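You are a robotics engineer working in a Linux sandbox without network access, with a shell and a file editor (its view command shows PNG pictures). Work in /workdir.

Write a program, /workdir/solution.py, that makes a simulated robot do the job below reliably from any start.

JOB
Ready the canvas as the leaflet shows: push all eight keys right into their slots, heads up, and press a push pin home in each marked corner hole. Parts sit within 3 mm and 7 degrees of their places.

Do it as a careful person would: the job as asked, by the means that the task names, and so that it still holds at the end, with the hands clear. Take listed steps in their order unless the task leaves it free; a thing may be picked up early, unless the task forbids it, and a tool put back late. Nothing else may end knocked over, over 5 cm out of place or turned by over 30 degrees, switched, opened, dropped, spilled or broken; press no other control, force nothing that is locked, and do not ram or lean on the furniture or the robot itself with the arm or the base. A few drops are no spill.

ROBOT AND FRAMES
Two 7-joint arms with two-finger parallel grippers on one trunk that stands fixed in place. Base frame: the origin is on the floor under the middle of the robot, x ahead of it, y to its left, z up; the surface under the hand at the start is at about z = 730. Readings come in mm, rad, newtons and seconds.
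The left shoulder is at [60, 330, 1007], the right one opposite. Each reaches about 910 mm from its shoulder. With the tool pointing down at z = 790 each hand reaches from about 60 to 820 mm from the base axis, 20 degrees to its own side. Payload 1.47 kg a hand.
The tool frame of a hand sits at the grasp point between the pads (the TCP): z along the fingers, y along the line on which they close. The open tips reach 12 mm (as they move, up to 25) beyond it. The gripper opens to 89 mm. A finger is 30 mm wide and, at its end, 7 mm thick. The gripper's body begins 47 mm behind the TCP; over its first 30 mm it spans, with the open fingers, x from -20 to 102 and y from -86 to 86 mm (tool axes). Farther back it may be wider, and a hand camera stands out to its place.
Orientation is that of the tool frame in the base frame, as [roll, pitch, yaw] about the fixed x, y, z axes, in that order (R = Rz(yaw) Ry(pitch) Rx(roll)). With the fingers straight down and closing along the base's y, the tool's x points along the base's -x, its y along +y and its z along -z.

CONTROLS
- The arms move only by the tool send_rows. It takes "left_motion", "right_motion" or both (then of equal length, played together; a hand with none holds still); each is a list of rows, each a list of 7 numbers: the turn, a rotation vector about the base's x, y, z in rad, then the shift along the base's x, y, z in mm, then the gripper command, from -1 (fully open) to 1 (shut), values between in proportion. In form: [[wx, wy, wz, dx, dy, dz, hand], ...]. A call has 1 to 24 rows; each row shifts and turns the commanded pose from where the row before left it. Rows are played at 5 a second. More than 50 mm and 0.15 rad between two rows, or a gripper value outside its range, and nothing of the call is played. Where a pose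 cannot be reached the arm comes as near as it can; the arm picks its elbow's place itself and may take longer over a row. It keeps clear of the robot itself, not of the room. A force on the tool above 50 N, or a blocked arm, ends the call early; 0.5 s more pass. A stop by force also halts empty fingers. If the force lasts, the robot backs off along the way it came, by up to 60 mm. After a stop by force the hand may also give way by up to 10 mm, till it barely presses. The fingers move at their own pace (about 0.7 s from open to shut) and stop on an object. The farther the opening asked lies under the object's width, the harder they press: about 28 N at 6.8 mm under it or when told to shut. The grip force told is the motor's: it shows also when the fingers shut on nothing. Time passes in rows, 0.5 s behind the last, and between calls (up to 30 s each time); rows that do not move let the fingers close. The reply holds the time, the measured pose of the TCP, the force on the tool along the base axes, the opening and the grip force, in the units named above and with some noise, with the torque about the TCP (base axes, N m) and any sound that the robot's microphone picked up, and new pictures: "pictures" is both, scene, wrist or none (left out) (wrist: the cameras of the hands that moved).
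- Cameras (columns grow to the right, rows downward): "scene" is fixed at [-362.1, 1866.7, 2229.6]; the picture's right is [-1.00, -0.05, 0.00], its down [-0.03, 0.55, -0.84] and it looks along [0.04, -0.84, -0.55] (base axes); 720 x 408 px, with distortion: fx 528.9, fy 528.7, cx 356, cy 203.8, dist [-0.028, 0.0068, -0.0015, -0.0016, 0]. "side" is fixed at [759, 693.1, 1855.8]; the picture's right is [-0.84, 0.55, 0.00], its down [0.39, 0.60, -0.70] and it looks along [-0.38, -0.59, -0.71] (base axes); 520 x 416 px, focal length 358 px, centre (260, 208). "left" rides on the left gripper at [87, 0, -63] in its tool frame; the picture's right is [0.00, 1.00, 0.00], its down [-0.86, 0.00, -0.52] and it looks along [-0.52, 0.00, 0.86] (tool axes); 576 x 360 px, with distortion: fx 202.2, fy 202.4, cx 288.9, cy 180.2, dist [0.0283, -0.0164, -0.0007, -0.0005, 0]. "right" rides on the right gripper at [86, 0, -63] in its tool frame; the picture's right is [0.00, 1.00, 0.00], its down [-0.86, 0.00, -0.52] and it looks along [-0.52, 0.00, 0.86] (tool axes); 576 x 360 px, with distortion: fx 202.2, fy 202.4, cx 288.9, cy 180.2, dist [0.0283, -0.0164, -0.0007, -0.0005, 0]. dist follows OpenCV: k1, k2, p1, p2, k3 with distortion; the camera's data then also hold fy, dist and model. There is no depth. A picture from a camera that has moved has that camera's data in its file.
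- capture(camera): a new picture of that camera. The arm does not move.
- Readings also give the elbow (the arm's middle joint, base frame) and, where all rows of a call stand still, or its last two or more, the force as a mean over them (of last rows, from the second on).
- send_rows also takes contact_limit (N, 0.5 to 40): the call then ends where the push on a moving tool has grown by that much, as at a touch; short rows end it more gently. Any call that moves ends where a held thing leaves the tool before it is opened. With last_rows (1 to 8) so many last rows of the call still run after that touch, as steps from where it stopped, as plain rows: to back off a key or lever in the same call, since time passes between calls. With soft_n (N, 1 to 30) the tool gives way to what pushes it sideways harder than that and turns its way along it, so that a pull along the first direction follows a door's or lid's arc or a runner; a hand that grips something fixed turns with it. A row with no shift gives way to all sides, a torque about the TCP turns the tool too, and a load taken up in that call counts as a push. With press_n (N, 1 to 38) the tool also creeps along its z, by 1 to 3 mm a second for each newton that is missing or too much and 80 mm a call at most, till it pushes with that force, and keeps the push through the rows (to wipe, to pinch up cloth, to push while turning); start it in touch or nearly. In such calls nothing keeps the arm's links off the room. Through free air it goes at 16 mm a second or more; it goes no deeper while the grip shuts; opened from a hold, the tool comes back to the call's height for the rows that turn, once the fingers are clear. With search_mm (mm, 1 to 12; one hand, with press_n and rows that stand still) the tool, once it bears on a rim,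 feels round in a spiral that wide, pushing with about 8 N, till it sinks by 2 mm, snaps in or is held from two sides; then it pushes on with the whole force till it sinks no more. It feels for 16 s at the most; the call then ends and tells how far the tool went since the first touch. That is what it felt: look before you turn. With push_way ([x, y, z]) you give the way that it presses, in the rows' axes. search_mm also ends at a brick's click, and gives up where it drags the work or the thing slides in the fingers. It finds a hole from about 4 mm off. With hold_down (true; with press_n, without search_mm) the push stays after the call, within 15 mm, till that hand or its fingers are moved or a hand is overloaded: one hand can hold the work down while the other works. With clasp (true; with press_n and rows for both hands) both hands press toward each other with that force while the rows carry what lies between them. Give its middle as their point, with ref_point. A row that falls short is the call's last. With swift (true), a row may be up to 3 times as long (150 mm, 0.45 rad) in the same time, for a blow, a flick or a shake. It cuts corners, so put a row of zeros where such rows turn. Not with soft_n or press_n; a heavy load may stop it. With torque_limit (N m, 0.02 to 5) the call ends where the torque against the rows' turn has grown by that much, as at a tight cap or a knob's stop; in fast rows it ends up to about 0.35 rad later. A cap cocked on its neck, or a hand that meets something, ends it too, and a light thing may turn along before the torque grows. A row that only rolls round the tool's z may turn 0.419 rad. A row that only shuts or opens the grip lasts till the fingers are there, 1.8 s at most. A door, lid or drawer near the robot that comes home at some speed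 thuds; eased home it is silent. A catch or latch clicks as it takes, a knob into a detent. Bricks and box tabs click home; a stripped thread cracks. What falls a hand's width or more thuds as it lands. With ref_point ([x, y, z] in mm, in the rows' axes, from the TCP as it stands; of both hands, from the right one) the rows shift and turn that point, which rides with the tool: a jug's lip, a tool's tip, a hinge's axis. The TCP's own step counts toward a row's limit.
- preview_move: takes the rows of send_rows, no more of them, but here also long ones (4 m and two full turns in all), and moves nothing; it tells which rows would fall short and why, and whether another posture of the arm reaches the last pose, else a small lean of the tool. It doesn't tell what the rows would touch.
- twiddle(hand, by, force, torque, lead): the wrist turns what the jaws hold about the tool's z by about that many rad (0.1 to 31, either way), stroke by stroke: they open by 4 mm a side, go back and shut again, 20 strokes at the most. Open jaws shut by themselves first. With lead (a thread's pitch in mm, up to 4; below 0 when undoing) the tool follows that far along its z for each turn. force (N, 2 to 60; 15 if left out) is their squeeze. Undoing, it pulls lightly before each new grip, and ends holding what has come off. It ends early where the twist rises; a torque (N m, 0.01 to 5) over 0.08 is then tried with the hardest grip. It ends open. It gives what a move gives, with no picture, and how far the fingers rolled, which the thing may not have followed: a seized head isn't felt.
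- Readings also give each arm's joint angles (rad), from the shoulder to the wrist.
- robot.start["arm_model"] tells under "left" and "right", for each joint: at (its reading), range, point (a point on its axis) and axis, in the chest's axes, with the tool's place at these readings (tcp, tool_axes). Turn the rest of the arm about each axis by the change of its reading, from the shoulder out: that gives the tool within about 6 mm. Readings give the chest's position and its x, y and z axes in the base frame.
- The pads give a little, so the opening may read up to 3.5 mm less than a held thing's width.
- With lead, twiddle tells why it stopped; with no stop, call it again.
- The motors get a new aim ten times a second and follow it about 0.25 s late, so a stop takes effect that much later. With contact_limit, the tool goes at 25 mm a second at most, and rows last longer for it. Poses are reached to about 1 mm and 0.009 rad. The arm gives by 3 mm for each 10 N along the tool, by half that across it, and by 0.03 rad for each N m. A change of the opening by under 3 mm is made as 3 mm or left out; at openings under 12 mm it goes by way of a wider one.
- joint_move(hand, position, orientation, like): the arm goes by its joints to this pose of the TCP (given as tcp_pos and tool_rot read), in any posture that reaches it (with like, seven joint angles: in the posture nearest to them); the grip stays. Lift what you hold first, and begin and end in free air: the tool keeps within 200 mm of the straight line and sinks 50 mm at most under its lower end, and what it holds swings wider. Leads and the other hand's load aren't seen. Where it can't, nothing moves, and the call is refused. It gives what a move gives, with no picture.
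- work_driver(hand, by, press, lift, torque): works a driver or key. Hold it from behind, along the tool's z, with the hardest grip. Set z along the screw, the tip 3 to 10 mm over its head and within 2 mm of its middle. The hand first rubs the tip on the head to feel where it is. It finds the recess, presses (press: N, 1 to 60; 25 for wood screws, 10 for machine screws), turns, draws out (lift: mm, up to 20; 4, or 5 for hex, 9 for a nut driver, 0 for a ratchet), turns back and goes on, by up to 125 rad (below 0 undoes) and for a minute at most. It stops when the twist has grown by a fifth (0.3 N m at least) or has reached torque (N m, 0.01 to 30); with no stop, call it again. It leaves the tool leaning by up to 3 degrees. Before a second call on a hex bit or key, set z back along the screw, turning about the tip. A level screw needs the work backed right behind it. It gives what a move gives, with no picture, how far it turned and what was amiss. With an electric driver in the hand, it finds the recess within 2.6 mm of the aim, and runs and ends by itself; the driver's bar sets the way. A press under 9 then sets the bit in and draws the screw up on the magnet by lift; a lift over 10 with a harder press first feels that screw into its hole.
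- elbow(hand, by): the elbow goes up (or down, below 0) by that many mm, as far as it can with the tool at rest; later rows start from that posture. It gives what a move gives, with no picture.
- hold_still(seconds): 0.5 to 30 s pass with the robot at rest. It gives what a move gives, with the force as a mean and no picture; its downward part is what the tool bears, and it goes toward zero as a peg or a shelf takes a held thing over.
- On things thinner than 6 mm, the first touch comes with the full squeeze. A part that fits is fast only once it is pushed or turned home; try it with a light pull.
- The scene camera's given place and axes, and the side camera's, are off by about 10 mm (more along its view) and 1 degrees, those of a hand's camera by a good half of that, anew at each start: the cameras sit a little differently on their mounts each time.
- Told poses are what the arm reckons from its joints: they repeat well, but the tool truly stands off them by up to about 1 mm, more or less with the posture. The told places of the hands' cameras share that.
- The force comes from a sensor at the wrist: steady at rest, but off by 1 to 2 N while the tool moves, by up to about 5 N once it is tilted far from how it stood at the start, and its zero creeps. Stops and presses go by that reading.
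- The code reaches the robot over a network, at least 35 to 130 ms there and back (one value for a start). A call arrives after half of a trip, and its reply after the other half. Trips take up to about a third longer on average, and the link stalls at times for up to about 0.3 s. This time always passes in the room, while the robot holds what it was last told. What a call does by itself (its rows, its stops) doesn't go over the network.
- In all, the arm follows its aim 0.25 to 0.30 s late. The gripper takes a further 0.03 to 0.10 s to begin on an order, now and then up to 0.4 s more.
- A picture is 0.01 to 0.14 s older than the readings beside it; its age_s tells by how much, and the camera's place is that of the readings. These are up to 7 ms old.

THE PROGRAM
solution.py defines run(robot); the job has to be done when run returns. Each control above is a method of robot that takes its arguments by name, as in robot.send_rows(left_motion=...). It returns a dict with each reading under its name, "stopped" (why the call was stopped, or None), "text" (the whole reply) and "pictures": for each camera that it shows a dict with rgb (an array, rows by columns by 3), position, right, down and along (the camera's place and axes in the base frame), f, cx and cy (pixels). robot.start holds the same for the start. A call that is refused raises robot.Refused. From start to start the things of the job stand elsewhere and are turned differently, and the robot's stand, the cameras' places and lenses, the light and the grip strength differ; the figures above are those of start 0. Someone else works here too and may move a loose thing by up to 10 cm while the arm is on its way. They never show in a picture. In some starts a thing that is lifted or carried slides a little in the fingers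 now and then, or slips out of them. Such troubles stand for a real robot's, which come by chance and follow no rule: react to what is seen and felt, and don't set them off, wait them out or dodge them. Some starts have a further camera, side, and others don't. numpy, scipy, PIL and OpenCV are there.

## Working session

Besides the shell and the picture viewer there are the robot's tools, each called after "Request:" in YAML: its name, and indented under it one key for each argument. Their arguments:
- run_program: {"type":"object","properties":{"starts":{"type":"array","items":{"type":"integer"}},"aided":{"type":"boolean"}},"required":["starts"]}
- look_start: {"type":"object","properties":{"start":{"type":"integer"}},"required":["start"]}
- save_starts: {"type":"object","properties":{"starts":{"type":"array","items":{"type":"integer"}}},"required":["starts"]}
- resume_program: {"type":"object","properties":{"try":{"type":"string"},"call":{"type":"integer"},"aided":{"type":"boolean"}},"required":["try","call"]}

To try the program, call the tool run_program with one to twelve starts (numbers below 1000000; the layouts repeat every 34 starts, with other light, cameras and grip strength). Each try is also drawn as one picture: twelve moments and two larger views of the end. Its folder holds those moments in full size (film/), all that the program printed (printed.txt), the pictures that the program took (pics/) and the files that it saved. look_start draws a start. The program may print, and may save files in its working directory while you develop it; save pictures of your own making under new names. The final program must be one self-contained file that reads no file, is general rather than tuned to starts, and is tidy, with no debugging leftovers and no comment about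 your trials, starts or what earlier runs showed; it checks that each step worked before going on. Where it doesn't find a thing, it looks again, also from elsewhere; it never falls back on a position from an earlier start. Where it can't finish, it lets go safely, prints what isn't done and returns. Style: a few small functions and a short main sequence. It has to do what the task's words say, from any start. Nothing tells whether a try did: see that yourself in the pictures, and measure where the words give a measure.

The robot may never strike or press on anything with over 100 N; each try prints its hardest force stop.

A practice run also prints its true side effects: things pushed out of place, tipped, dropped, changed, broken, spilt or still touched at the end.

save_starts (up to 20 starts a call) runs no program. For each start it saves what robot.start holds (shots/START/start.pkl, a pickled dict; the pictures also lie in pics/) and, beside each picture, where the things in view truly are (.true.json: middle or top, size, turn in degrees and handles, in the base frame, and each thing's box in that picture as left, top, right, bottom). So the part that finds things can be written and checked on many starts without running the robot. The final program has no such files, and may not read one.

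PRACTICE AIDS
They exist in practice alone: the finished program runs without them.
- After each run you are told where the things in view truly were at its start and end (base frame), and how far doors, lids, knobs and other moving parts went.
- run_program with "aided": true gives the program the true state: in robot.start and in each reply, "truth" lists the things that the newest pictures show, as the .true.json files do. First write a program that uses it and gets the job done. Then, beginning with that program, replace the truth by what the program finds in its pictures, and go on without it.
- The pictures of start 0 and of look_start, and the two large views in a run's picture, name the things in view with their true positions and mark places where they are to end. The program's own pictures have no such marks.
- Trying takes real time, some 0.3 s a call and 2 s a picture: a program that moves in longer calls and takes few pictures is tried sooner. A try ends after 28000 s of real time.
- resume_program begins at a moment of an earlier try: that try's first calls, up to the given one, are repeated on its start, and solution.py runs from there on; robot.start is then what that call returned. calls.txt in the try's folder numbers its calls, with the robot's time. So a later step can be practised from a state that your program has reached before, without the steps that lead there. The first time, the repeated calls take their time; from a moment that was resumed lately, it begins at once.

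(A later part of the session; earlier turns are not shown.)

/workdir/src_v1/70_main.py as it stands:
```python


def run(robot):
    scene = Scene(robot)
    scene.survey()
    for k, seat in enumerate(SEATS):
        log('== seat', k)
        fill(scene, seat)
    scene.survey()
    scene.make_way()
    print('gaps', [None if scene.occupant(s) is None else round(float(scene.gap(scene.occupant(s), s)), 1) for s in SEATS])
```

```bash
cd /workdir; wc -l src/*.py tools/dbg.py; cat src/10_geometry.py src/20_models.py
```

```text
   98 src/10_geometry.py
  183 src/20_models.py
  192 src/30_vision.py
   89 src/35_search.py
  182 src/40_arm.py
   99 src/50_scene.py
   77 src/55_plan.py
  176 src/60_work.py
   21 src/70_main.py
   35 tools/dbg.py
 1152 total
"""Key a stretched canvas and pin its corners, as its leaflet shows.

Things are located by fitting models of them to the edges in the hand cameras' pictures.
Lengths are in mm. Poses are 4 x 4 matrices in the canvas's frame, which has its origin in
the middle of the stretcher's top, y along the long bars and z up.
"""
from collections import namedtuple
from contextlib import suppress
from functools import cache
from heapq import heappop, heappush
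from itertools import product

import cv2
import numpy as np
from scipy.ndimage import gaussian_filter, gaussian_filter1d
from scipy.spatial import ConvexHull
from scipy.spatial.transform import Rotation

SIDES = (1, -1)


# ---------------------------------------------------------------- poses

def pose(rotation=np.eye(3), position=(0, 0, 0)):
    matrix = np.eye(4)
    matrix[:3, :3], matrix[:3, 3] = rotation, position
    return matrix


def shift(x=0.0, y=0.0, z=0.0):
    return pose(position=(x, y, z))


def turn(axis, degrees):
    return nudge(np.r_[np.radians(degrees) * np.eye(3)['xyz'.index(axis)], 0, 0, 0])


def nudge(change):
    """The pose given by a rotation vector and a shift."""
    return pose(cv2.Rodrigues(np.array(change[:3], float))[0], change[3:])


def inverse(at):
    return pose(at[:3, :3].T, -at[:3, :3].T @ at[:3, 3])


def carry(at, points):
    return np.asarray(points, float) @ at[:3, :3].T + at[:3, 3]


def distance(a, b):
    return np.linalg.norm(a[:3, 3] - b[:3, 3])


def heading(direction):
    return np.degrees(np.arctan2(direction[..., 1], direction[..., 0]))


def wrap(degrees):
    return (degrees + 180) % 360 - 180


def box(xs, ys, zs):
    return np.array(list(product(xs, ys, zs)), float)


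def lathe(*rings):
    """Corners of a convex solid of revolution, from (radius, height) pairs."""
    around = np.arange(24) * np.pi / 12
    return np.array([(r * np.cos(a), r * np.sin(a), z) for r, z in rings for a in around])


def filling(pieces, spacing):
    """Points spread evenly through some convex pieces."""
    clouds = []
    for piece in pieces:
        grid = box(*(np.linspace(low, high, int((high - low) / spacing) + 2)
                     for low, high in zip(piece.min(axis=0), piece.max(axis=0))))
        planes = ConvexHull(piece).equations
        clouds.append(grid[(grid @ planes[:, :3].T + planes[:, 3]).max(axis=1) < 0.5])
    return np.vstack(clouds)


def solid(corners, at=np.eye(4)):
    """The box round some corners, as its pose and half sizes."""
    low, high = corners.min(axis=0), corners.max(axis=0)
    return at @ shift(*(low + high) / 2), (high - low) / 2


def clearance(clouds, solids):
    """For each cloud of points, how far it stays from the solids; below 0 it cuts one."""
    points = np.float32(clouds).reshape(-1, 3).T
    gaps = np.full(points.shape[1], np.inf, np.float32)
    for at, half in solids:
        to_box = np.float32(inverse(at))
        beyond = abs(to_box[:3, :3] @ points + to_box[:3, 3:]) - np.float32(half)[:, None]
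        np.minimum(gaps, beyond.max(axis=0), out=gaps)
    return gaps.reshape(clouds.shape[:-1]).min(axis=-1)


# ---------------------------------------------------------------- shapes

class Shape:
    """Convex pieces, the picture layer that shows their outline, and how they may lie."""

    def __init__(self, pieces, layer, attitudes=()):
        self.pieces, self.layer, self.attitudes = pieces, layer, np.array(attitudes)
        self.core = filling(pieces, 6) if attitudes else None

    def solids(self, at):
        return [solid(piece, at) for piece in self.pieces]


BOARD_TOP, TABLE_TOP, TRAVEL_HEIGHT = -36, -47, 45
TABLE_HEIGHT = 730
WIDE_OPEN = 89
VOXEL = 3
SPACE = np.mgrid[-260:150:VOXEL, -390:390:VOXEL, TABLE_TOP - 4:36:VOXEL].transpose(1, 2, 3, 0)

# A key's origin is under the middle of its head, x along the blade; a pin's is under its flange.
CANVAS = Shape([box((71.5 * s, 92.4 * s), (-118, 118), [0]) for s in SIDES]
               + [box((-92.4, 92.4), (97 * s, 118 * s), [0]) for s in SIDES], 'wood')
KEY = Shape([np.vstack([box((-4, 44.4), (-8, 8), (0, 4)), box([59], (-6, 6), (0, 4)),
                        box([62], (-4, 4), (1.3, 2.7))]),
             box((-4, 4), (-8, 8), (0, 14.2))], 'dark',
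            [turn('z', yaw) @ turn('y', pitch) @ turn('x', roll) for yaw, pitch, roll
             in product(range(0, 360, 10), (-20, 0, 20), range(0, 360, 90))])
PIN = Shape([lathe((11, 0), (11, 2.2), (7.8, 5.3)), lathe((6.4, 2.2), (5.8, 25.7)),
             lathe((5.8, 23.3), (8.9, 25.7), (8.9, 28.1))], 'red',
            [np.eye(4), turn('x', 180)]
            + [turn('z', yaw) @ turn('y', tilt) @ turn('z', -yaw)
               for yaw, tilt in product(range(0, 360, 15), (45, 70, 95, 120))])


def finger_length(width):
    """How far the fingertips reach beyond the TCP at an opening."""
    return np.sqrt(55 ** 2 - (width / 2 - 8.5) ** 2) - 30


def fingers(width):
    """Pad, plate and rib of both fingers, in the tool frame."""
    pieces = [box((-14.3, 13.3), (0, 3), (-1, -33)), box((-16.4, 15.4), (0.9, 7.3), (-1.5, -34)),
              box((-8.8, 7.8), (0.9, 13.9), (-11, -38))]
    return Shape([(piece + (0, width / 2, finger_length(width))) * (1, s, 1)
                  for piece in pieces for s in SIDES], 'dark')


def fixtures():
    """The solids that stay put: table, board, stretcher, its stops, pin holders and leaflet."""
    low = TABLE_TOP - 60
    pieces = [box((-500, 500), (-600, 600), (low, TABLE_TOP)),
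              box((-195, 135), (-330, 330), (low, BOARD_TOP)),
              box((-100, 100), (-125, 125), (low, BOARD_TOP + 4))]
    for s in SIDES:
        pieces += [box((71.5 * s, 101.5 * s), (-127, 127), (low, 0)),
                   box((-101.5, 101.5), (97 * s, 127 * s), (low, 0))]
        pieces += [box((73 * t, 114 * t), (98 * s, 139 * s), (low, BOARD_TOP + 13)) for t in SIDES]
        pieces += [box((-167.5, -142.5), (y * s - 12.5, y * s + 12.5), (low, BOARD_TOP + 16))
                   for y in (30, 85)]
    leaflet = solid(box((0, 60), (-300, 300), (0, 330)), shift(135, 0, TABLE_TOP) @ turn('y', 36))
    return [*map(solid, pieces), leaflet]


def hand_pieces(width):
    """The fingers' links, the gripper's body, the camera with its stalk, and the wrist."""
    tip, gap = finger_length(width), width / 2
    links = np.vstack([box((-20, 20), (gap - 3, gap + 24), [tip - 31]),
                       box((-20, 20), (gap / 2 - 2, gap + 50), [tip - 65])])
    return [links, links * (1, -1, 1), box((-22, 22), (-gap - 50, gap + 50), (-45, -80)),
            box((-40, 40), (-66, 66), (-80, -140)), box((66, 106), (-22, 22), (-43, -160)),
            lathe((52, -140), (52, -190)), lathe((85, -190), (85, -290))]


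@cache
def hand_cloud(opening):
    """Points that stand for a hand, closest together at its fingers."""
    pieces = hand_pieces(opening)
    return np.vstack([filling(fingers(opening).pieces, 6), filling(pieces[:5], 16), *pieces[5:]])


# ---------------------------------------------------------------- parts and seats

# A grip lists poses of the tool in the part's frame, all turned alike, the least risky first.
Grip = namedtuple('Grip', 'poses width opening risks', defaults=[np.zeros(99)])


class Part:
    def __init__(self, kind, at):
        self.kind, self.at = kind, at


class Seat:
    """A slot or hole; `gap` is how far the part in it is short of home, None while it is empty."""

    def __init__(self, name, kind, at):
        self.name, self.kind, self.at, self.gap, self.failures = name, kind, at, None, 0

    @property
    def done(self):
        return self.gap is not None and self.gap < 2


def fingertips_at(frame, lean, side, width, across=0.0, beyond=0.0):
    """A tool that closes along a frame's x and leans about it, its tips at or beyond the origin."""
    return (frame @ turn('x', lean) @ turn('z', 90 * side) @ turn('x', 180)
            @ shift(across, 0, beyond - finger_length(width)))


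def grips_on(frame, width, size, leans, least_cover, keep_off=(), room=14):
    """Grips whose pads cover enough of a face in a frame, and keep off other pieces of the part."""
    face = carry(frame, box([0], *(np.linspace(-side / 2, side / 2, 7) for side in size)))
    grips, cloud = [], filling(fingers(width).pieces, 4)
    for lean, side in product(leans, SIDES):
        poses = np.array([fingertips_at(frame, lean, side, width, across, beyond)
                          for across, beyond in product(np.arange(-12, 13, 2), range(11))])
        x, _, z = np.transpose([carry(inverse(at), face) for at in poses], (2, 0, 1))
        inside = np.minimum(13.8 - abs(x), finger_length(width) - 1 - z)
        cover = (0.5 + np.tanh(inside / 2) / 2).mean(axis=1)
        cover *= clearance(np.array([carry(at, cloud) for at in poses]), map(solid, keep_off)) > 1.2
        order = [k for k in np.argsort(-cover) if cover[k] > least_cover]
        if order:
            grips.append(Grip(poses[order], width, width + room, 7 * (1 - cover[order])))
    return grips


def rests(shape, attitudes):
    """Poses in which a part touches the board beside the canvas."""
    lows = [carry(at, np.vstack(shape.pieces))[:, 2].min() for at in attitudes]
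    return [shift(x, 235 * side, BOARD_TOP - low) @ at
            for (at, low), x, side in product(zip(attitudes, lows), (-90, -30, 30), SIDES)]


class Key:
    """A key is carried by its head. It goes `depth` along its `way` and is pushed with `force`.

    The last `tight` mm of that take more than a grip can give.
    `spins` leave it looking the same, `tint` sets its colour off from the canvas's, and `play`
    is how far the pads let it twist. If it lies badly it is taken by a spare grip and laid on a
    rest: flat if possible, else so that it topples over to lie flat.
    """
    name, shape, extent = 'key', KEY, np.vstack(KEY.pieces)
    way, depth, tight, force = np.array([1, 0, 0]), 20, 0, 9
    spins, tint, play = [np.eye(4)], (-2, 0, 1.5), 0.5
    grips = grips_on(shift(z=9), 8, (14, 8), range(-30, 31, 10), 0.3, KEY.pieces[:1])
    pushers = [Grip(shift(x=-11.3) @ grip.poses, 0, 0) for grip in grips]
    spare_grips = (grips_on(shift(z=9), 8, (14, 8), range(-90, 91, 15), 0.3, KEY.pieces[:1])
                   + grips_on(shift(30, 0, 2) @ turn('z', 90), 16, (10, 3), range(0, 360, 15), 0.7))
    rests = [rests(KEY, [turn('z', yaw) @ tilt for yaw, tilt in product((0, 90, 180, 270), tilts)])
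             for tilts in ([np.eye(4)], [turn('x', 40), turn('x', -40), turn('y', -50)])]


class Pin:
    """A pin is carried by its cap; otherwise as for a key."""
    name, shape, extent = 'pin', PIN, np.vstack([*PIN.pieces, (0, 0, -12)])
    way, depth, tight, force = np.array([0, 0, -1]), 12, 5, 32
    spins, tint, play = [turn('z', a) for a in range(0, 360, 15)], (0.6, -1, 0.4), 3
    grips = grips_on(shift(z=27), 17.7, (10, 10), range(0, 81, 10), 0.7, PIN.pieces[:1])
    pushers = [Grip(fingertips_at(shift(z=27.8), lean, side, 0, side * min(lean, 15))[None], 0, 0)
               for lean, side in product((0, 32), SIDES)]
    spare_grips = (grips_on(shift(z=27), 17.7, (4, 4), range(0, 181, 20), 0.6, PIN.pieces[:1], 10)
                   + grips_on(shift(z=1), 22, (4, 4), range(0, 181, 20), 0.6, (), 10)
                   + grips_on(shift(z=-8), 2.8, (5, 6), range(50, 131, 20), 0.6, PIN.pieces[:1], 10))
    rests = [rests(PIN, [turn('z', yaw) @ turn('x', tilt) @ turn('z', spin)
                         for yaw, tilt, spin in product((60, 90, 120), tilts, (0, 180))])
             for tilts in ([95], [55, 130])]


def backed(kind, at, by):
    """A part's pose, drawn back against its way."""
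    return at @ shift(*-by * kind.way)


def seats():
    """The slots and holes, in the leaflet's order."""
    corners = [(x, y, f'{ahead} {side}') for (y, side), (x, ahead)
               in product(zip(SIDES, ('left', 'right')), zip(SIDES, ('far', 'near')))]
    return ([Seat(f'lower {name} slot', Key, shift(29.5 * x, 84 * y, -20.8) @ turn('z', 90 - 90 * x))
             for x, y, name in corners]
            + [Seat(f'upper {name} slot', Key, shift(58.5 * x, 55 * y, -14) @ turn('z', 90 * y))
               for x, y, name in corners]
            + [Seat(f'{name} hole', Pin, shift(86.5 * x, 112 * y, 0)) for x, y, name in corners])
```

```bash
cd /workdir; cat src/40_arm.py src/55_plan.py
```

```text
# ---------------------------------------------------------------- arms

class Setback(Exception):
    """A step did not work; the seat in question is tried afresh."""


def lean_of(tool):
    """A tool's lean from straight down, as a rotation vector."""
    axis = np.cross((0, 0, -1), tool[:3, 2])
    return axis / (np.linalg.norm(axis) + 1e-9) * np.arccos(np.clip(-tool[2, 2], -1, 1))


def facing_of(tool):
    """The heading that a tool's x would have without its lean."""
    return heading(tool[..., :2, 0] + tool[..., 1::-1, 1] * (-1, 1))


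def tool_pose(position, facing, lean=(0, 0, 0)):
    return nudge(np.r_[lean, position]) @ turn('z', facing) @ turn('x', 180)


def between(start, end, stride, spin=None):
    """Poses from start to end in steps that are short enough for rows."""
    facing, tilt = facing_of(start), lean_of(end) - lean_of(start)
    spin = wrap(facing_of(end) - facing) if spin is None else spin
    swing = abs(np.radians(spin)) + np.linalg.norm(tilt)
    count = int(max(distance(start, end) / stride, swing / 0.12)) + 1
    return [tool_pose(start[:3, 3] + share * (end - start)[:3, 3], facing + share * spin,
                      lean_of(start) + share * tilt)
            for share in np.arange(1, count + 1) / count]


class Arm:
    """An arm; `base` is the robot's base as it reckons it, `load` the part in its tool frame."""

    def __init__(self, robot, name):
        self.robot, self.name, self.side = robot, name, 1 if name == 'left' else -1
        self.base = shift(x=-550, z=TABLE_TOP - TABLE_HEIGHT)
        self.shoulder = np.add(robot.start['chest position'],
                               robot.start['arm_model'][name]['point'][0])
        self.note(robot.start)
        self.mount = self.told_mount = inverse(self.told) @ told_camera(robot.start['pictures'][name])
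        self.opening, self.load = WIDE_OPEN, None

    @property
    def at(self):
        return self.base @ self.told

    @property
    def rest(self):
        return self.base @ tool_pose((400, 520 * self.side, 1020), -90 * self.side)

    @property
    def flipped(self):
        """Whether the wrist has turned over, which costs much of the arm's reach."""
        angles = self.read('joint angles')
        return abs(angles[4]) > 2.2 or angles[5] < 0

    def note(self, reading):
        self.reading = reading
        self.told = pose(Rotation.from_euler('xyz', self.read('tool_rot')).as_matrix(),
                         self.read('tcp_pos'))

    def read(self, what):
        return self.reading[f'{self.name}_{what}']

    def look(self):
        picture = self.robot.capture(camera=self.name)['pictures'][self.name]
        self.told = told_camera(picture) @ inverse(self.told_mount)
        return View(picture, self)

    def motion(self, path):
        path = inverse(self.base) @ np.array([self.at] + path)
        return {f'{self.name}_motion': [
            [*Rotation.from_matrix(b[:3, :3] @ a[:3, :3].T).as_rotvec().tolist(),
             *(b - a)[:3, 3].tolist(), 1 - 2 * self.opening / WIDE_OPEN]
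            for a, b in zip(path, path[1:])]}

    def follow(self, path, **options):
        """Play a path; False if it was stopped on the way."""
        for first in range(0, len(path), 24):
            self.note(self.robot.send_rows(**self.motion(path[first:first + 24]), **options))
            if self.reading['stopped']:
                return False
        return True

    def slide(self, target, stride=12, **options):
        return self.follow(between(self.at, target, stride), **options)

    def ease(self, target):
        """Go straight to a pose near other things, and make good what is left of the way."""
        if self.slide(target, 5, contact_limit=5) and distance(self.at, target) > 0.4:
            self.slide(target)
        if distance(self.at, target) > 2.5:
            raise Setback(f'the {self.name} hand was held up')

    def short_of(self, goal, way):
        return (goal - self.at)[:3, 3] @ way

    def press(self, way, force, rows, **options):
        self.follow([self.at] * rows, press_n=force, push_way=(way @ self.base[:3, :3]).tolist(),
                    **options)

    def rise(self):
        if not self.slide(self.raised(self.at), 5, contact_limit=8):
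            raise Setback(f'the {self.name} hand was stopped as it rose')

    def set_opening(self, opening):
        self.opening = opening
        self.follow([self.at])

    def raised(self, tool):
        """A pose, lifted as far as it takes for hand and load to pass over everything."""
        cloud = hand_cloud(24)
        if self.load:
            cloud = np.vstack([cloud, carry(self.load.at, self.load.kind.extent)])
        return shift(z=max(0, TRAVEL_HEIGHT - carry(tool, cloud)[:, 2].min())) @ tool

    def wrist(self, tool):
        return tool[..., :3, 3] - 247 * tool[..., :3, 2] - carry(self.base, self.shoulder)

    def wound(self, tool):
        """About how far the last joint is from its middle, in degrees."""
        return wrap(facing_of(tool) - heading(self.wrist(tool)))

    def effort(self, tools):
        """A guess at how awkward each of some poses is for this arm."""
        lean = np.degrees(np.arccos(np.clip(-tools[:, 2, 2], -1, 1)))
        wrist = self.wrist(tools)
        reach = np.linalg.norm(wrist, axis=1)
        outward = (tools[:, :2, 2] * wrist[:, :2]).sum(axis=1) / np.hypot(*wrist.T[:2])
        effort = ((lean / 30) ** 2 + 10 * tools[:, 2, 1] ** 2 + reach / 200
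                  + (np.maximum(0, outward - 0.35) / 0.2) ** 2
                  + (np.maximum(0, reach - 620) / 40) ** 2
                  + (np.maximum(0, abs(self.wound(tools)) - 110) / 20) ** 2)
        return np.where((lean < 81) & (reach < 720) & (abs(tools[:, 2, 1]) < 0.55), effort, np.inf)

    def route(self, start, end):
        """The way over everything from one pose to above another, without overwinding."""
        wound = self.wound(start)
        if np.allclose(start, self.at):
            joint = self.side * np.degrees(self.read('joint angles')[6])
            wound = joint + wrap(wound - joint)
        spin = self.wound(end) - wound + wrap(heading(self.wrist(end)) - heading(self.wrist(start)))
        path = [self.raised(at) for at in between(self.raised(start), self.raised(end), 30, spin)]
        return between(start, self.raised(start), 20) + path

    def reaches(self, *stops):
        """Whether the arm can visit these poses in turn, coming down on each from above."""
        path = []
        for start, end in zip((self.at,) + stops, stops):
            route = self.route(start, end)
            path += route[::-(len(route) // (22 // len(stops)) + 1)][::-1] + [end]
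        reply = self.robot.preview_move(**self.motion(path))
        self.why = reply['text']
        return 'fall short' not in reply['text']

    def travel(self, target):
        """Go over everything to a pose, or to above it if it is low."""
        target = self.raised(target)
        if not self.reaches(target):
            self.reposture(target)
        elif not self.follow(self.route(self.at, target)):
            raise Setback(f'the {self.name} hand was stopped on its way')
        if distance(self.at, target) > 15:
            raise Setback(f'the {self.name} hand fell short')

    def reposture(self, target):
        """Go to a pose by the joints, high above the work, and end with the elbow up."""
        log('   REPOSTURE', self.read('joint angles'), self.why[:200])
        self.slide(shift(x=-max(0, self.at[0, 3]), z=120) @ self.raised(self.at), 20)
        above = inverse(self.base) @ shift(z=80) @ target
        bearing = np.radians(heading(self.wrist(target) @ self.base[:3, :3]))
        self.note(self.robot.joint_move(
            hand=self.name, position=above[:3, 3].tolist(),
            orientation=Rotation.from_matrix(above[:3, :3]).as_euler('xyz').tolist(),
            like=[-self.side * bearing, 0.3, 0, 1.8, 0, 1,
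                  self.side * np.radians(self.wound(target))]))
        self.slide(target, 20)
        log('   now', self.read('joint angles'))


# ---------------------------------------------------------------- planning

# start and goal are the part's poses, hold is the tool's pose in the part's frame.
Plan = namedtuple('Plan', 'arm part grip hold start goal')


def room(solids, places, holds, opening):
    """For each hold on a part, how far the hand stays from the solids at all the places."""
    tools = np.float32(np.array(places) @ np.array(holds)[:, None])
    clouds = np.float32(hand_cloud(opening)) @ tools[..., :3, :3].swapaxes(-1, -2)
    return clearance(clouds + tools[..., None, :3, 3], solids).min(axis=1)


def options(scene, arms, grips, starts, goals):
    """The cost and numbers of each feasible choice of arm, grip, start and goal, easiest first."""
    ways = np.linalg.norm((starts[:, None] - goals)[..., :3, 3], axis=-1) / 150
    costs = np.array([[np.add.outer(arm.effort(starts @ grip.poses[0]),
                                    arm.effort(goals @ grip.poses[0]))
                       + ways + grip.risks[0] + 0.5 * (distance(arm.at, arm.rest) < 20)
                       for grip in grips]
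                      for arm in arms])
    costs += scene.doubt * scene.dice.random(costs.shape[:3])[..., None]
    return sorted(zip(costs[costs < 30].tolist(), np.argwhere(costs < 30).tolist()))


def choose(scene, parts, grips, goals, lead=0, arms=None):
    """The easiest way to take one of some parts to a goal, coming from `lead` before it."""
    kind, arms = parts[0].kind, arms or scene.arms
    starts = np.array([part.at @ spin for part in parts for spin in kind.spins])
    owners = [part for part in parts for _ in kind.spins]
    solids = cache(scene.solids)

    @cache
    def free_at_start(g, i):
        return room(solids(owners[i]), [starts[i]], grips[g].poses, grips[g].opening) > 1.5

    @cache
    def free_at_goal(g, j):
        places = [goals[j], backed(kind, goals[j], lead)]
        return room(solids(), places, grips[g].poses, grips[g].opening) > (3 if lead else 1.5)

    def clear_options():
        queue = options(scene, arms, grips, starts, np.array(goals))
        while queue:
            cost, (a, g, i, j, *k) = heappop(queue)
            if k:
                yield a, g, i, j, grips[g].poses[k[0]]
            elif free_at_start(g, i).any():
                for k in np.flatnonzero(free_at_start(g, i) & free_at_goal(g, j))[:1]:
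                    heappush(queue, (cost + grips[g].risks[k] - grips[g].risks[0], [a, g, i, j, k]))

    far_starts, far_goals = set(), set()
    for a, g, i, j, hold in clear_options():
        if (a, g, i) in far_starts or (a, g, j) in far_goals:
            continue
        scene.make_way(arms[a])
        if not arms[a].reaches(starts[i] @ hold):
            far_starts.add((a, g, i)); log('   no start', describe(arms[a], starts[i] @ hold), arms[a].why[20:130])
        elif not arms[a].reaches(starts[i] @ hold, goals[j] @ hold):
            far_goals.add((a, g, j)); log('   no goal', describe(arms[a], goals[j] @ hold), arms[a].why[20:130])
        else:
            log('PLAN', arms[a].name, kind.name, grips[g].width, describe(arms[a], starts[i] @ hold), '->', describe(arms[a], goals[j] @ hold), 'risk %.1f' % grips[g].risks[abs(grips[g].poses - hold).sum((1, 2)).argmin()])
            return Plan(arms[a], owners[i], grips[g], hold, starts[i], goals[j])
        if len(far_starts) + len(far_goals) > 40:
            break


def choose_rest(scene, parts, grips, arms=None):
    """The easiest way to lay one of some parts on a free spot of the board."""
    for goals in parts[0].kind.rests:
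        free = [goal for goal in goals
                if all(distance(goal, part.at) > 70 for part in scene.parts if part not in parts)]
        plan = free and choose(scene, parts, grips, free, arms=arms)
        if plan:
            return plan
```

```bash
cd /workdir; cat src/60_work.py src/70_main.py tools/dbg.py
```

```text
# ---------------------------------------------------------------- working

def pick_up(scene, plan):
    arm, part = plan.arm, plan.part
    arm.opening, part.at = plan.grip.opening, plan.start
    arm.travel(part.at @ plan.hold @ shift(z=-50))
    scene.refit(part, arm.look())
    arm.travel(part.at @ plan.hold)
    arm.ease(part.at @ plan.hold)
    arm.set_opening(0)
    log('gripped', arm.read('width'), (arm.at - part.at @ plan.hold)[:3, 3], arm.read('wrist_force'))
    if abs(arm.read('width') - plan.grip.width) > min(1.5, plan.grip.width / 2):
        raise Setback(f'the grip on a {part.kind.name} failed')
    scene.parts.remove(part)
    arm.load = Part(part.kind, inverse(plan.hold))
    arm.rise()


def check_load(arm, view):
    """See how the part now sits between the fingers."""
    kind = arm.load.kind
    spread = spread_of((kind.play, 4, kind.play), (2, 0.3, 2))
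    fits = [fit(kind.shape, view.tool @ arm.load.at, [view], (), spread * (1 + slip / 5),
                (*range(slip, 0, -3), 3, 2, 2), about=view.tool @ shift(z=20))
            for slip in (0, 6, 15)]
    at, score = max(fits, key=lambda each: each[1] + 0.05 * (each is fits[0]))
    d = inverse(view.tool) @ at @ inverse(arm.load.at)
    log(f'load {score:.2f} rot', np.degrees(cv2.Rodrigues(d[:3, :3])[0][:, 0]), 'mid', carry(d, (0, 0, 20)) - (0, 0, 20), *[int(100 * f[1]) for f in fits])
    if score < 0.3:
        raise Setback(f'the {kind.name} has slipped')
    arm.load.at = inverse(view.tool) @ at


def let_go(arm, opening):
    arm.set_opening(opening)
    arm.load = None
    arm.rise()


def lay_down(plan):
    """Lower the held part until it touches the board, and let it go."""
    arm, hold = plan.arm, inverse(plan.arm.load.at)
    arm.travel(plan.goal @ hold)
    arm.ease(shift(z=4) @ plan.goal @ hold)
    arm.slide(shift(z=-3) @ plan.goal @ hold, 1, contact_limit=2)
    part = Part(arm.load.kind, arm.at @ arm.load.at)
    log('laid', (part.at - plan.goal)[:3, 3], arm.read('wrist_force'))
    let_go(arm, plan.grip.opening)
    return part


def push_in(arm, kind, aim):
    """Push the held part toward an aim, and on if it gets past the rim; how far it stays short."""
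    way, goal = aim[:3, :3] @ kind.way, aim @ inverse(arm.load.at)
    def report(tag): log(tag, (inverse(aim) @ arm.at @ arm.load.at)[:3, 3], arm.read('wrist_force'), arm.read('width'), 'STOP' if arm.reading['stopped'] else '', told(arm) or '')
    arm.ease(shift(*-(kind.depth + 4) * way) @ goal)
    arm.slide(shift(*2 * way) @ goal, 1.5, contact_limit=5)
    report('touch')
    if 1 < arm.short_of(goal, way) < kind.depth - 1.5:
        arm.press(way, 9, 10, soft_n=1)
        report('press')
        arm.press(way, 1, 5, soft_n=1)
        report('unload')
    return arm.short_of(goal, way)


def feel_in(arm, kind, home, radius):
    """Try the held part at its home and then round about; its gap once it is in, else None."""
    across = np.roll(kind.way, 1), np.roll(kind.way, 2)
    angles = np.radians([270, 90, 210, 30, 330, 150])
    for aside in np.vstack([(0, 0), radius * np.c_[np.cos(angles), np.sin(angles)]]) @ across:
        gap = push_in(arm, kind, home @ shift(*aside))
        if gap < kind.tight + 3:
            return gap
        home = backed(kind, home, np.clip(gap - kind.depth, 0, 4))
        back = max(kind.depth - gap, 0) + 5
        arm.slide(shift(*-back * home[:3, :3] @ kind.way) @ arm.at, 3, contact_limit=12)


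def insert(scene, plan, seat):
    """Bring the held part before its seat as a close view shows the two, and set it in."""
    arm, kind, lead = plan.arm, seat.kind, seat.kind.depth + 4
    for radius in (1.5, 2.5, 3.5):
        arm.travel(backed(kind, plan.goal, lead) @ inverse(arm.load.at))
        view = arm.look()
        home = canvas_in(view) @ plan.goal
        check_load(arm, view)
        hold, places = inverse(arm.load.at), [backed(kind, plan.goal, by) for by in (lead, 2)]
        if room(scene.solids(), places, [hold], plan.grip.opening)[0] < 0.5:
            raise Setback(f'the {kind.name} has slipped too far')
        arm.travel(backed(kind, home, lead) @ hold)
        gap = feel_in(arm, kind, home, radius)
        if gap is not None:
            seat.gap = max(gap, kind.tight)
            return let_go(arm, plan.grip.opening)
        arm.rise()
    raise Setback(f'the {kind.name} does not go in')


def press_home(scene, seat):
    """Press a part the rest of its way with shut fingers, giving way to all sides."""
    kind, gap, seat.gap = seat.kind, seat.gap, None
    ready = backed(kind, seat.at, gap + 6)
    plan = choose(scene, [Part(kind, ready)], kind.pushers, [seat.at @ spin for spin in kind.spins])
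    seat.gap = gap
    if not plan:
        raise Setback(f'the {kind.name} in the {seat.name} cannot be pressed')
    arm, way = plan.arm, seat.at[:3, :3] @ kind.way
    arm.opening = 0
    arm.travel(plan.start @ plan.hold)
    start = canvas_in(arm.look()) @ plan.start @ plan.hold
    goal = shift(*(gap + 6) * way) @ start
    arm.travel(start)
    arm.ease(start)
    if arm.slide(shift(*5 * way) @ goal, 1.5, contact_limit=4):
        seat.gap = None
        raise Setback(f'there is no {kind.name} in the {seat.name}')
    def report(tag): log(tag, (inverse(goal @ inverse(plan.hold)) @ arm.at @ inverse(plan.hold))[:3, 3], (arm.at - goal)[:3, 3], arm.read('wrist_force'), arm.reading['stopped'] and 'STOP' or '', told(arm) or '')
    report('met')
    arm.press(way, kind.force, 12, soft_n=2)
    report('pressed')
    seat.gap = max(0, (goal @ inverse(plan.hold) - arm.at @ inverse(plan.hold))[:3, 3] @ way)
    arm.slide(shift(*-(5 + 0.7 * kind.force) * way) @ arm.at, 4)
    report('back')
    arm.rise()


def supply(scene, seat):
    """Put a loose part into a seat; if none lies well for that, lay one better first."""
    kind, goals = seat.kind, [seat.at @ spin for spin in seat.kind.spins]
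    for _ in range(2):
        parts = [part for part in scene.parts if part.kind is kind]
        if not parts:
            raise Setback(f'no loose {kind.name} is to be seen')
        plan = choose(scene, parts, kind.grips, goals, kind.depth + 4)
        if plan:
            pick_up(scene, plan)
            return insert(scene, plan, seat)
        plan = choose_rest(scene, parts, kind.spare_grips)
        if not plan:
            break
        pick_up(scene, plan)
        scene.parts.append(lay_down(plan))
        scene.refit(scene.parts[-1], plan.arm.look())
    raise Setback(f'no {kind.name} can be taken to the {seat.name}')


def fill(scene, seat):
    log('==', seat.name)
    seat.failures += 1
    if seat.gap is None:
        supply(scene, seat)
    for _ in range(2):
        if not seat.done:
            press_home(scene, seat)
    if not seat.done:
        raise Setback(f'the {seat.kind.name} in the {seat.name} is not home')


def recover(scene):
    """Lay down what a hand still holds, and lift the hands clear."""
    for arm in scene.arms:
        opening = round(arm.read('width')) + 12
        if arm.load and arm.read('width') > 4:
            with suppress(Setback, arm.robot.Refused):
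                arm.rise()
                plan = choose_rest(scene, [Part(arm.load.kind, arm.at @ arm.load.at)],
                                   [Grip(inverse(arm.load.at)[None], None, opening)], [arm])
                if plan:
                    lay_down(plan)
        if arm.opening == 0:
            arm.set_opening(opening)
        arm.load = None
        arm.slide(arm.raised(arm.at))


def run(robot):
    scene = Scene(robot)
    for _ in range(ROUNDS):
        try:
            scene.survey()
            todo = scene.next_step()
            if not todo:
                break
            for seat in todo:
                fill(scene, seat)
        except (Setback, robot.Refused) as reason:
            print(f'Looking again: {reason}.'); log('SETBACK', reason)
            scene.doubt += 1
            recover(scene)
    scene.make_way()
    for seat in scene.seats:
        if not seat.done:
            print(f'Not done: the {seat.kind.name} in the {seat.name}.')
ROUNDS = 9


# ---- development only
import pickle, time
np.set_printoptions(suppress=True, linewidth=200, precision=2)
_look = Arm.look
def _saving_look(self):
    picture = self.robot.capture(camera=self.name)['pictures'][self.name]
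    self.told = told_camera(picture) @ inverse(self.told_mount)
    n = _saving_look.n = getattr(_saving_look, 'n', -1) + 1
    v = View(picture, self); v.n = n
    pickle.dump({'pic': picture, 'arm': self.name, 'mount': self.mount, 'base': self.base, 'load': None if self.load is None else (self.load.kind.name, self.load.at),
                 'r': {k: x for k, x in self.reading.items() if k != 'pictures'}}, open(f'v{n:03}.pkl', 'wb'))
    return v
Arm.look = _saving_look
find_parts.log = []
_LOG = open('log.txt', 'w') if __name__ != 'offline' else None
_clock = [0]
_note = Arm.note
def _noting(self, reading):
    _note(self, reading); _clock[0] = reading['clock']
Arm.note = _noting
def log(*a):
    print(f'{_clock[0]:5.0f}', *a, file=_LOG, flush=True)
def describe(arm, tool):
    lean = lean_of(tool); z = tool[:3, 2]
    return f'{tool[:3,3].round()} lean {np.degrees(np.linalg.norm(lean)):.0f}@{heading(-z):.0f} camz {tool[2,0]:.1f} w {arm.wound(tool):.0f} r {np.linalg.norm(arm.wrist(tool)):.0f}'

def told(arm):
    return [l[:200] for l in arm.reading['text'].split('\n') if l and not l.startswith(('left', 'right', 'clock', 'chest', 'head', 'stopped'))]
_init = Scene.__init__
def _saving_init(self, robot):
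    if _LOG: pickle.dump(robot.start, open('start.pkl', 'wb'))
    _init(self, robot)
Scene.__init__ = _saving_init
```

```bash
cd /workdir; cat src/50_scene.py
```

```text
# ---------------------------------------------------------------- the scene

class Scene:
    """The arms, and what is known of the seats and the loose parts."""

    def __init__(self, robot):
        self.arms = [Arm(robot, 'right'), Arm(robot, 'left')]
        self.seats, self.parts = seats(), []
        self.doubt, self.dice = 0, np.random.default_rng(0)
        self.centre([View(robot.start['pictures'][arm.name], arm) for arm in self.arms])

    def solids(self, but=None):
        seated = [Part(seat.kind, backed(seat.kind, seat.at, seat.gap))
                  for seat in self.seats if seat.gap is not None and seat is not but]
        return fixtures() + [each for part in seated + self.parts if part is not but
                             for each in part.kind.shape.solids(part.at)]

    def next_step(self):
        """The seats left to do in the first of the leaflet's steps that is not finished."""
        left = [seat for seat in self.seats if not seat.done and seat.failures < 6]
        return [seat for seat in left if self.seats.index(seat) // 4 == self.seats.index(left[0]) // 4]

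    def centre(self, views):
        """Move the origin to about where the canvas is seen; False if it isn't."""
        canvas = find_canvas(views)
        if canvas is not None:
            for arm in self.arms:
                arm.base = inverse(canvas) @ arm.base
        return canvas is not None

    def make_way(self, arm=None):
        """Send all arms but one to their rest, and that one too if it has to be set right."""
        for other in sorted(self.arms, key=lambda each: each is arm):
            if other.flipped and not other.load:
                other.reposture(other.rest)
            elif other is not arm and distance(other.at, other.rest) > 20:
                other.travel(other.rest)

    def tour(self, arm):
        """Pictures of this arm's half of the table, from all sides; when in doubt, from new places."""
        self.make_way(arm)
        arm.opening, views = WIDE_OPEN, []
        for x, y, facing in ((-200, -50, -90), (-100, 130, -90), (20, 330, 90), (-110, 150, 90)):
            dx, dy, swing = self.dice.uniform(-15, 15, 3) * min(self.doubt, 3)
            camera = tool_pose((x + dx, y * arm.side + dy, 185), facing * arm.side + swing / 2)
            tool = camera @ shift(*-arm.told_mount[:3, 3])
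            if arm.reaches(tool):
                arm.travel(tool)
                views.append(arm.look())
        return views

    def survey(self):
        """Look the table over with both hands, and locate the canvas and every part anew."""
        self.study([self.tour(arm) for arm in self.arms])

    def study(self, tours):
        views = sum(tours, [])
        fresh = [(arm, tour) for arm, tour in zip(self.arms, tours) if arm.mount is arm.told_mount]
        for arm, tour in fresh:
            calibrate(arm, tour, with_canvas=False)
        if not self.centre(views):
            raise Setback('the canvas is not to be seen')
        for arm, tour in fresh:
            calibrate(arm, tour, with_canvas=True)
        for arm, tour in zip(self.arms, tours):
            canvas, score = fit(CANVAS, np.eye(4), tour, (), spread_of((0.05, 0.05, 2), 5), (8, 5, 3, 2, 2))
            arm.base = inverse(canvas) @ arm.base
            log(f'survey {arm.name} {score:.2f}', inverse(arm.base)[:3, 3], f'{-heading(arm.base[:3, 0]):.2f}')
        self.parts, notes = [], []
        for seat in self.seats:
            seen = gauge(seat.kind, seat.at, views, seat.gap)
            notes.append(f'{seen}/{100 * gauge.last[2]:.0f}/{gauge.last[3]}')
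            if None in (seen, seat.gap) or abs(seen - seat.gap) > 2.5:
                seat.gap = seen
        for kind in (Pin, Key):
            missing = sum(seat.kind is kind and seat.gap is None for seat in self.seats)
            self.parts += [Part(kind, at)
                           for at in find_parts(kind.shape, missing, views, self.solids())]
        log('gaps', *notes, 'loose', ''.join(part.kind.name[0] for part in self.parts))

    def refit(self, part, view):
        """Locate a loose part afresh, near where it is thought to lie."""
        at, score = fit(part.kind.shape, part.at, [view], self.solids(but=part),
                        spread_of((1.5, 1.5, 5), (3, 3, 0.5)))
        log(f'v{view.n} refit {part.kind.name} {score:.2f}', (at - part.at)[:3, 3])
        if score < 0.6:
            raise Setback(f'a {part.kind.name} is not where it was')
        part.at = at


def canvas_in(view):
    """The canvas's pose as a close view shows it, free of the errors in the arm's reckoning."""
    at, score = fit(CANVAS, np.eye(4), [view], (), spread_of((0.1, 0.1, 0.4), (2, 2, 0.6)))
    log(f'v{view.n} canvas {score:.2f}', at[:3, 3], f'{heading(at[:3,0]):.2f}')
    if score < 0.25:
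        raise Setback('the canvas is not where it was')
    return at
```

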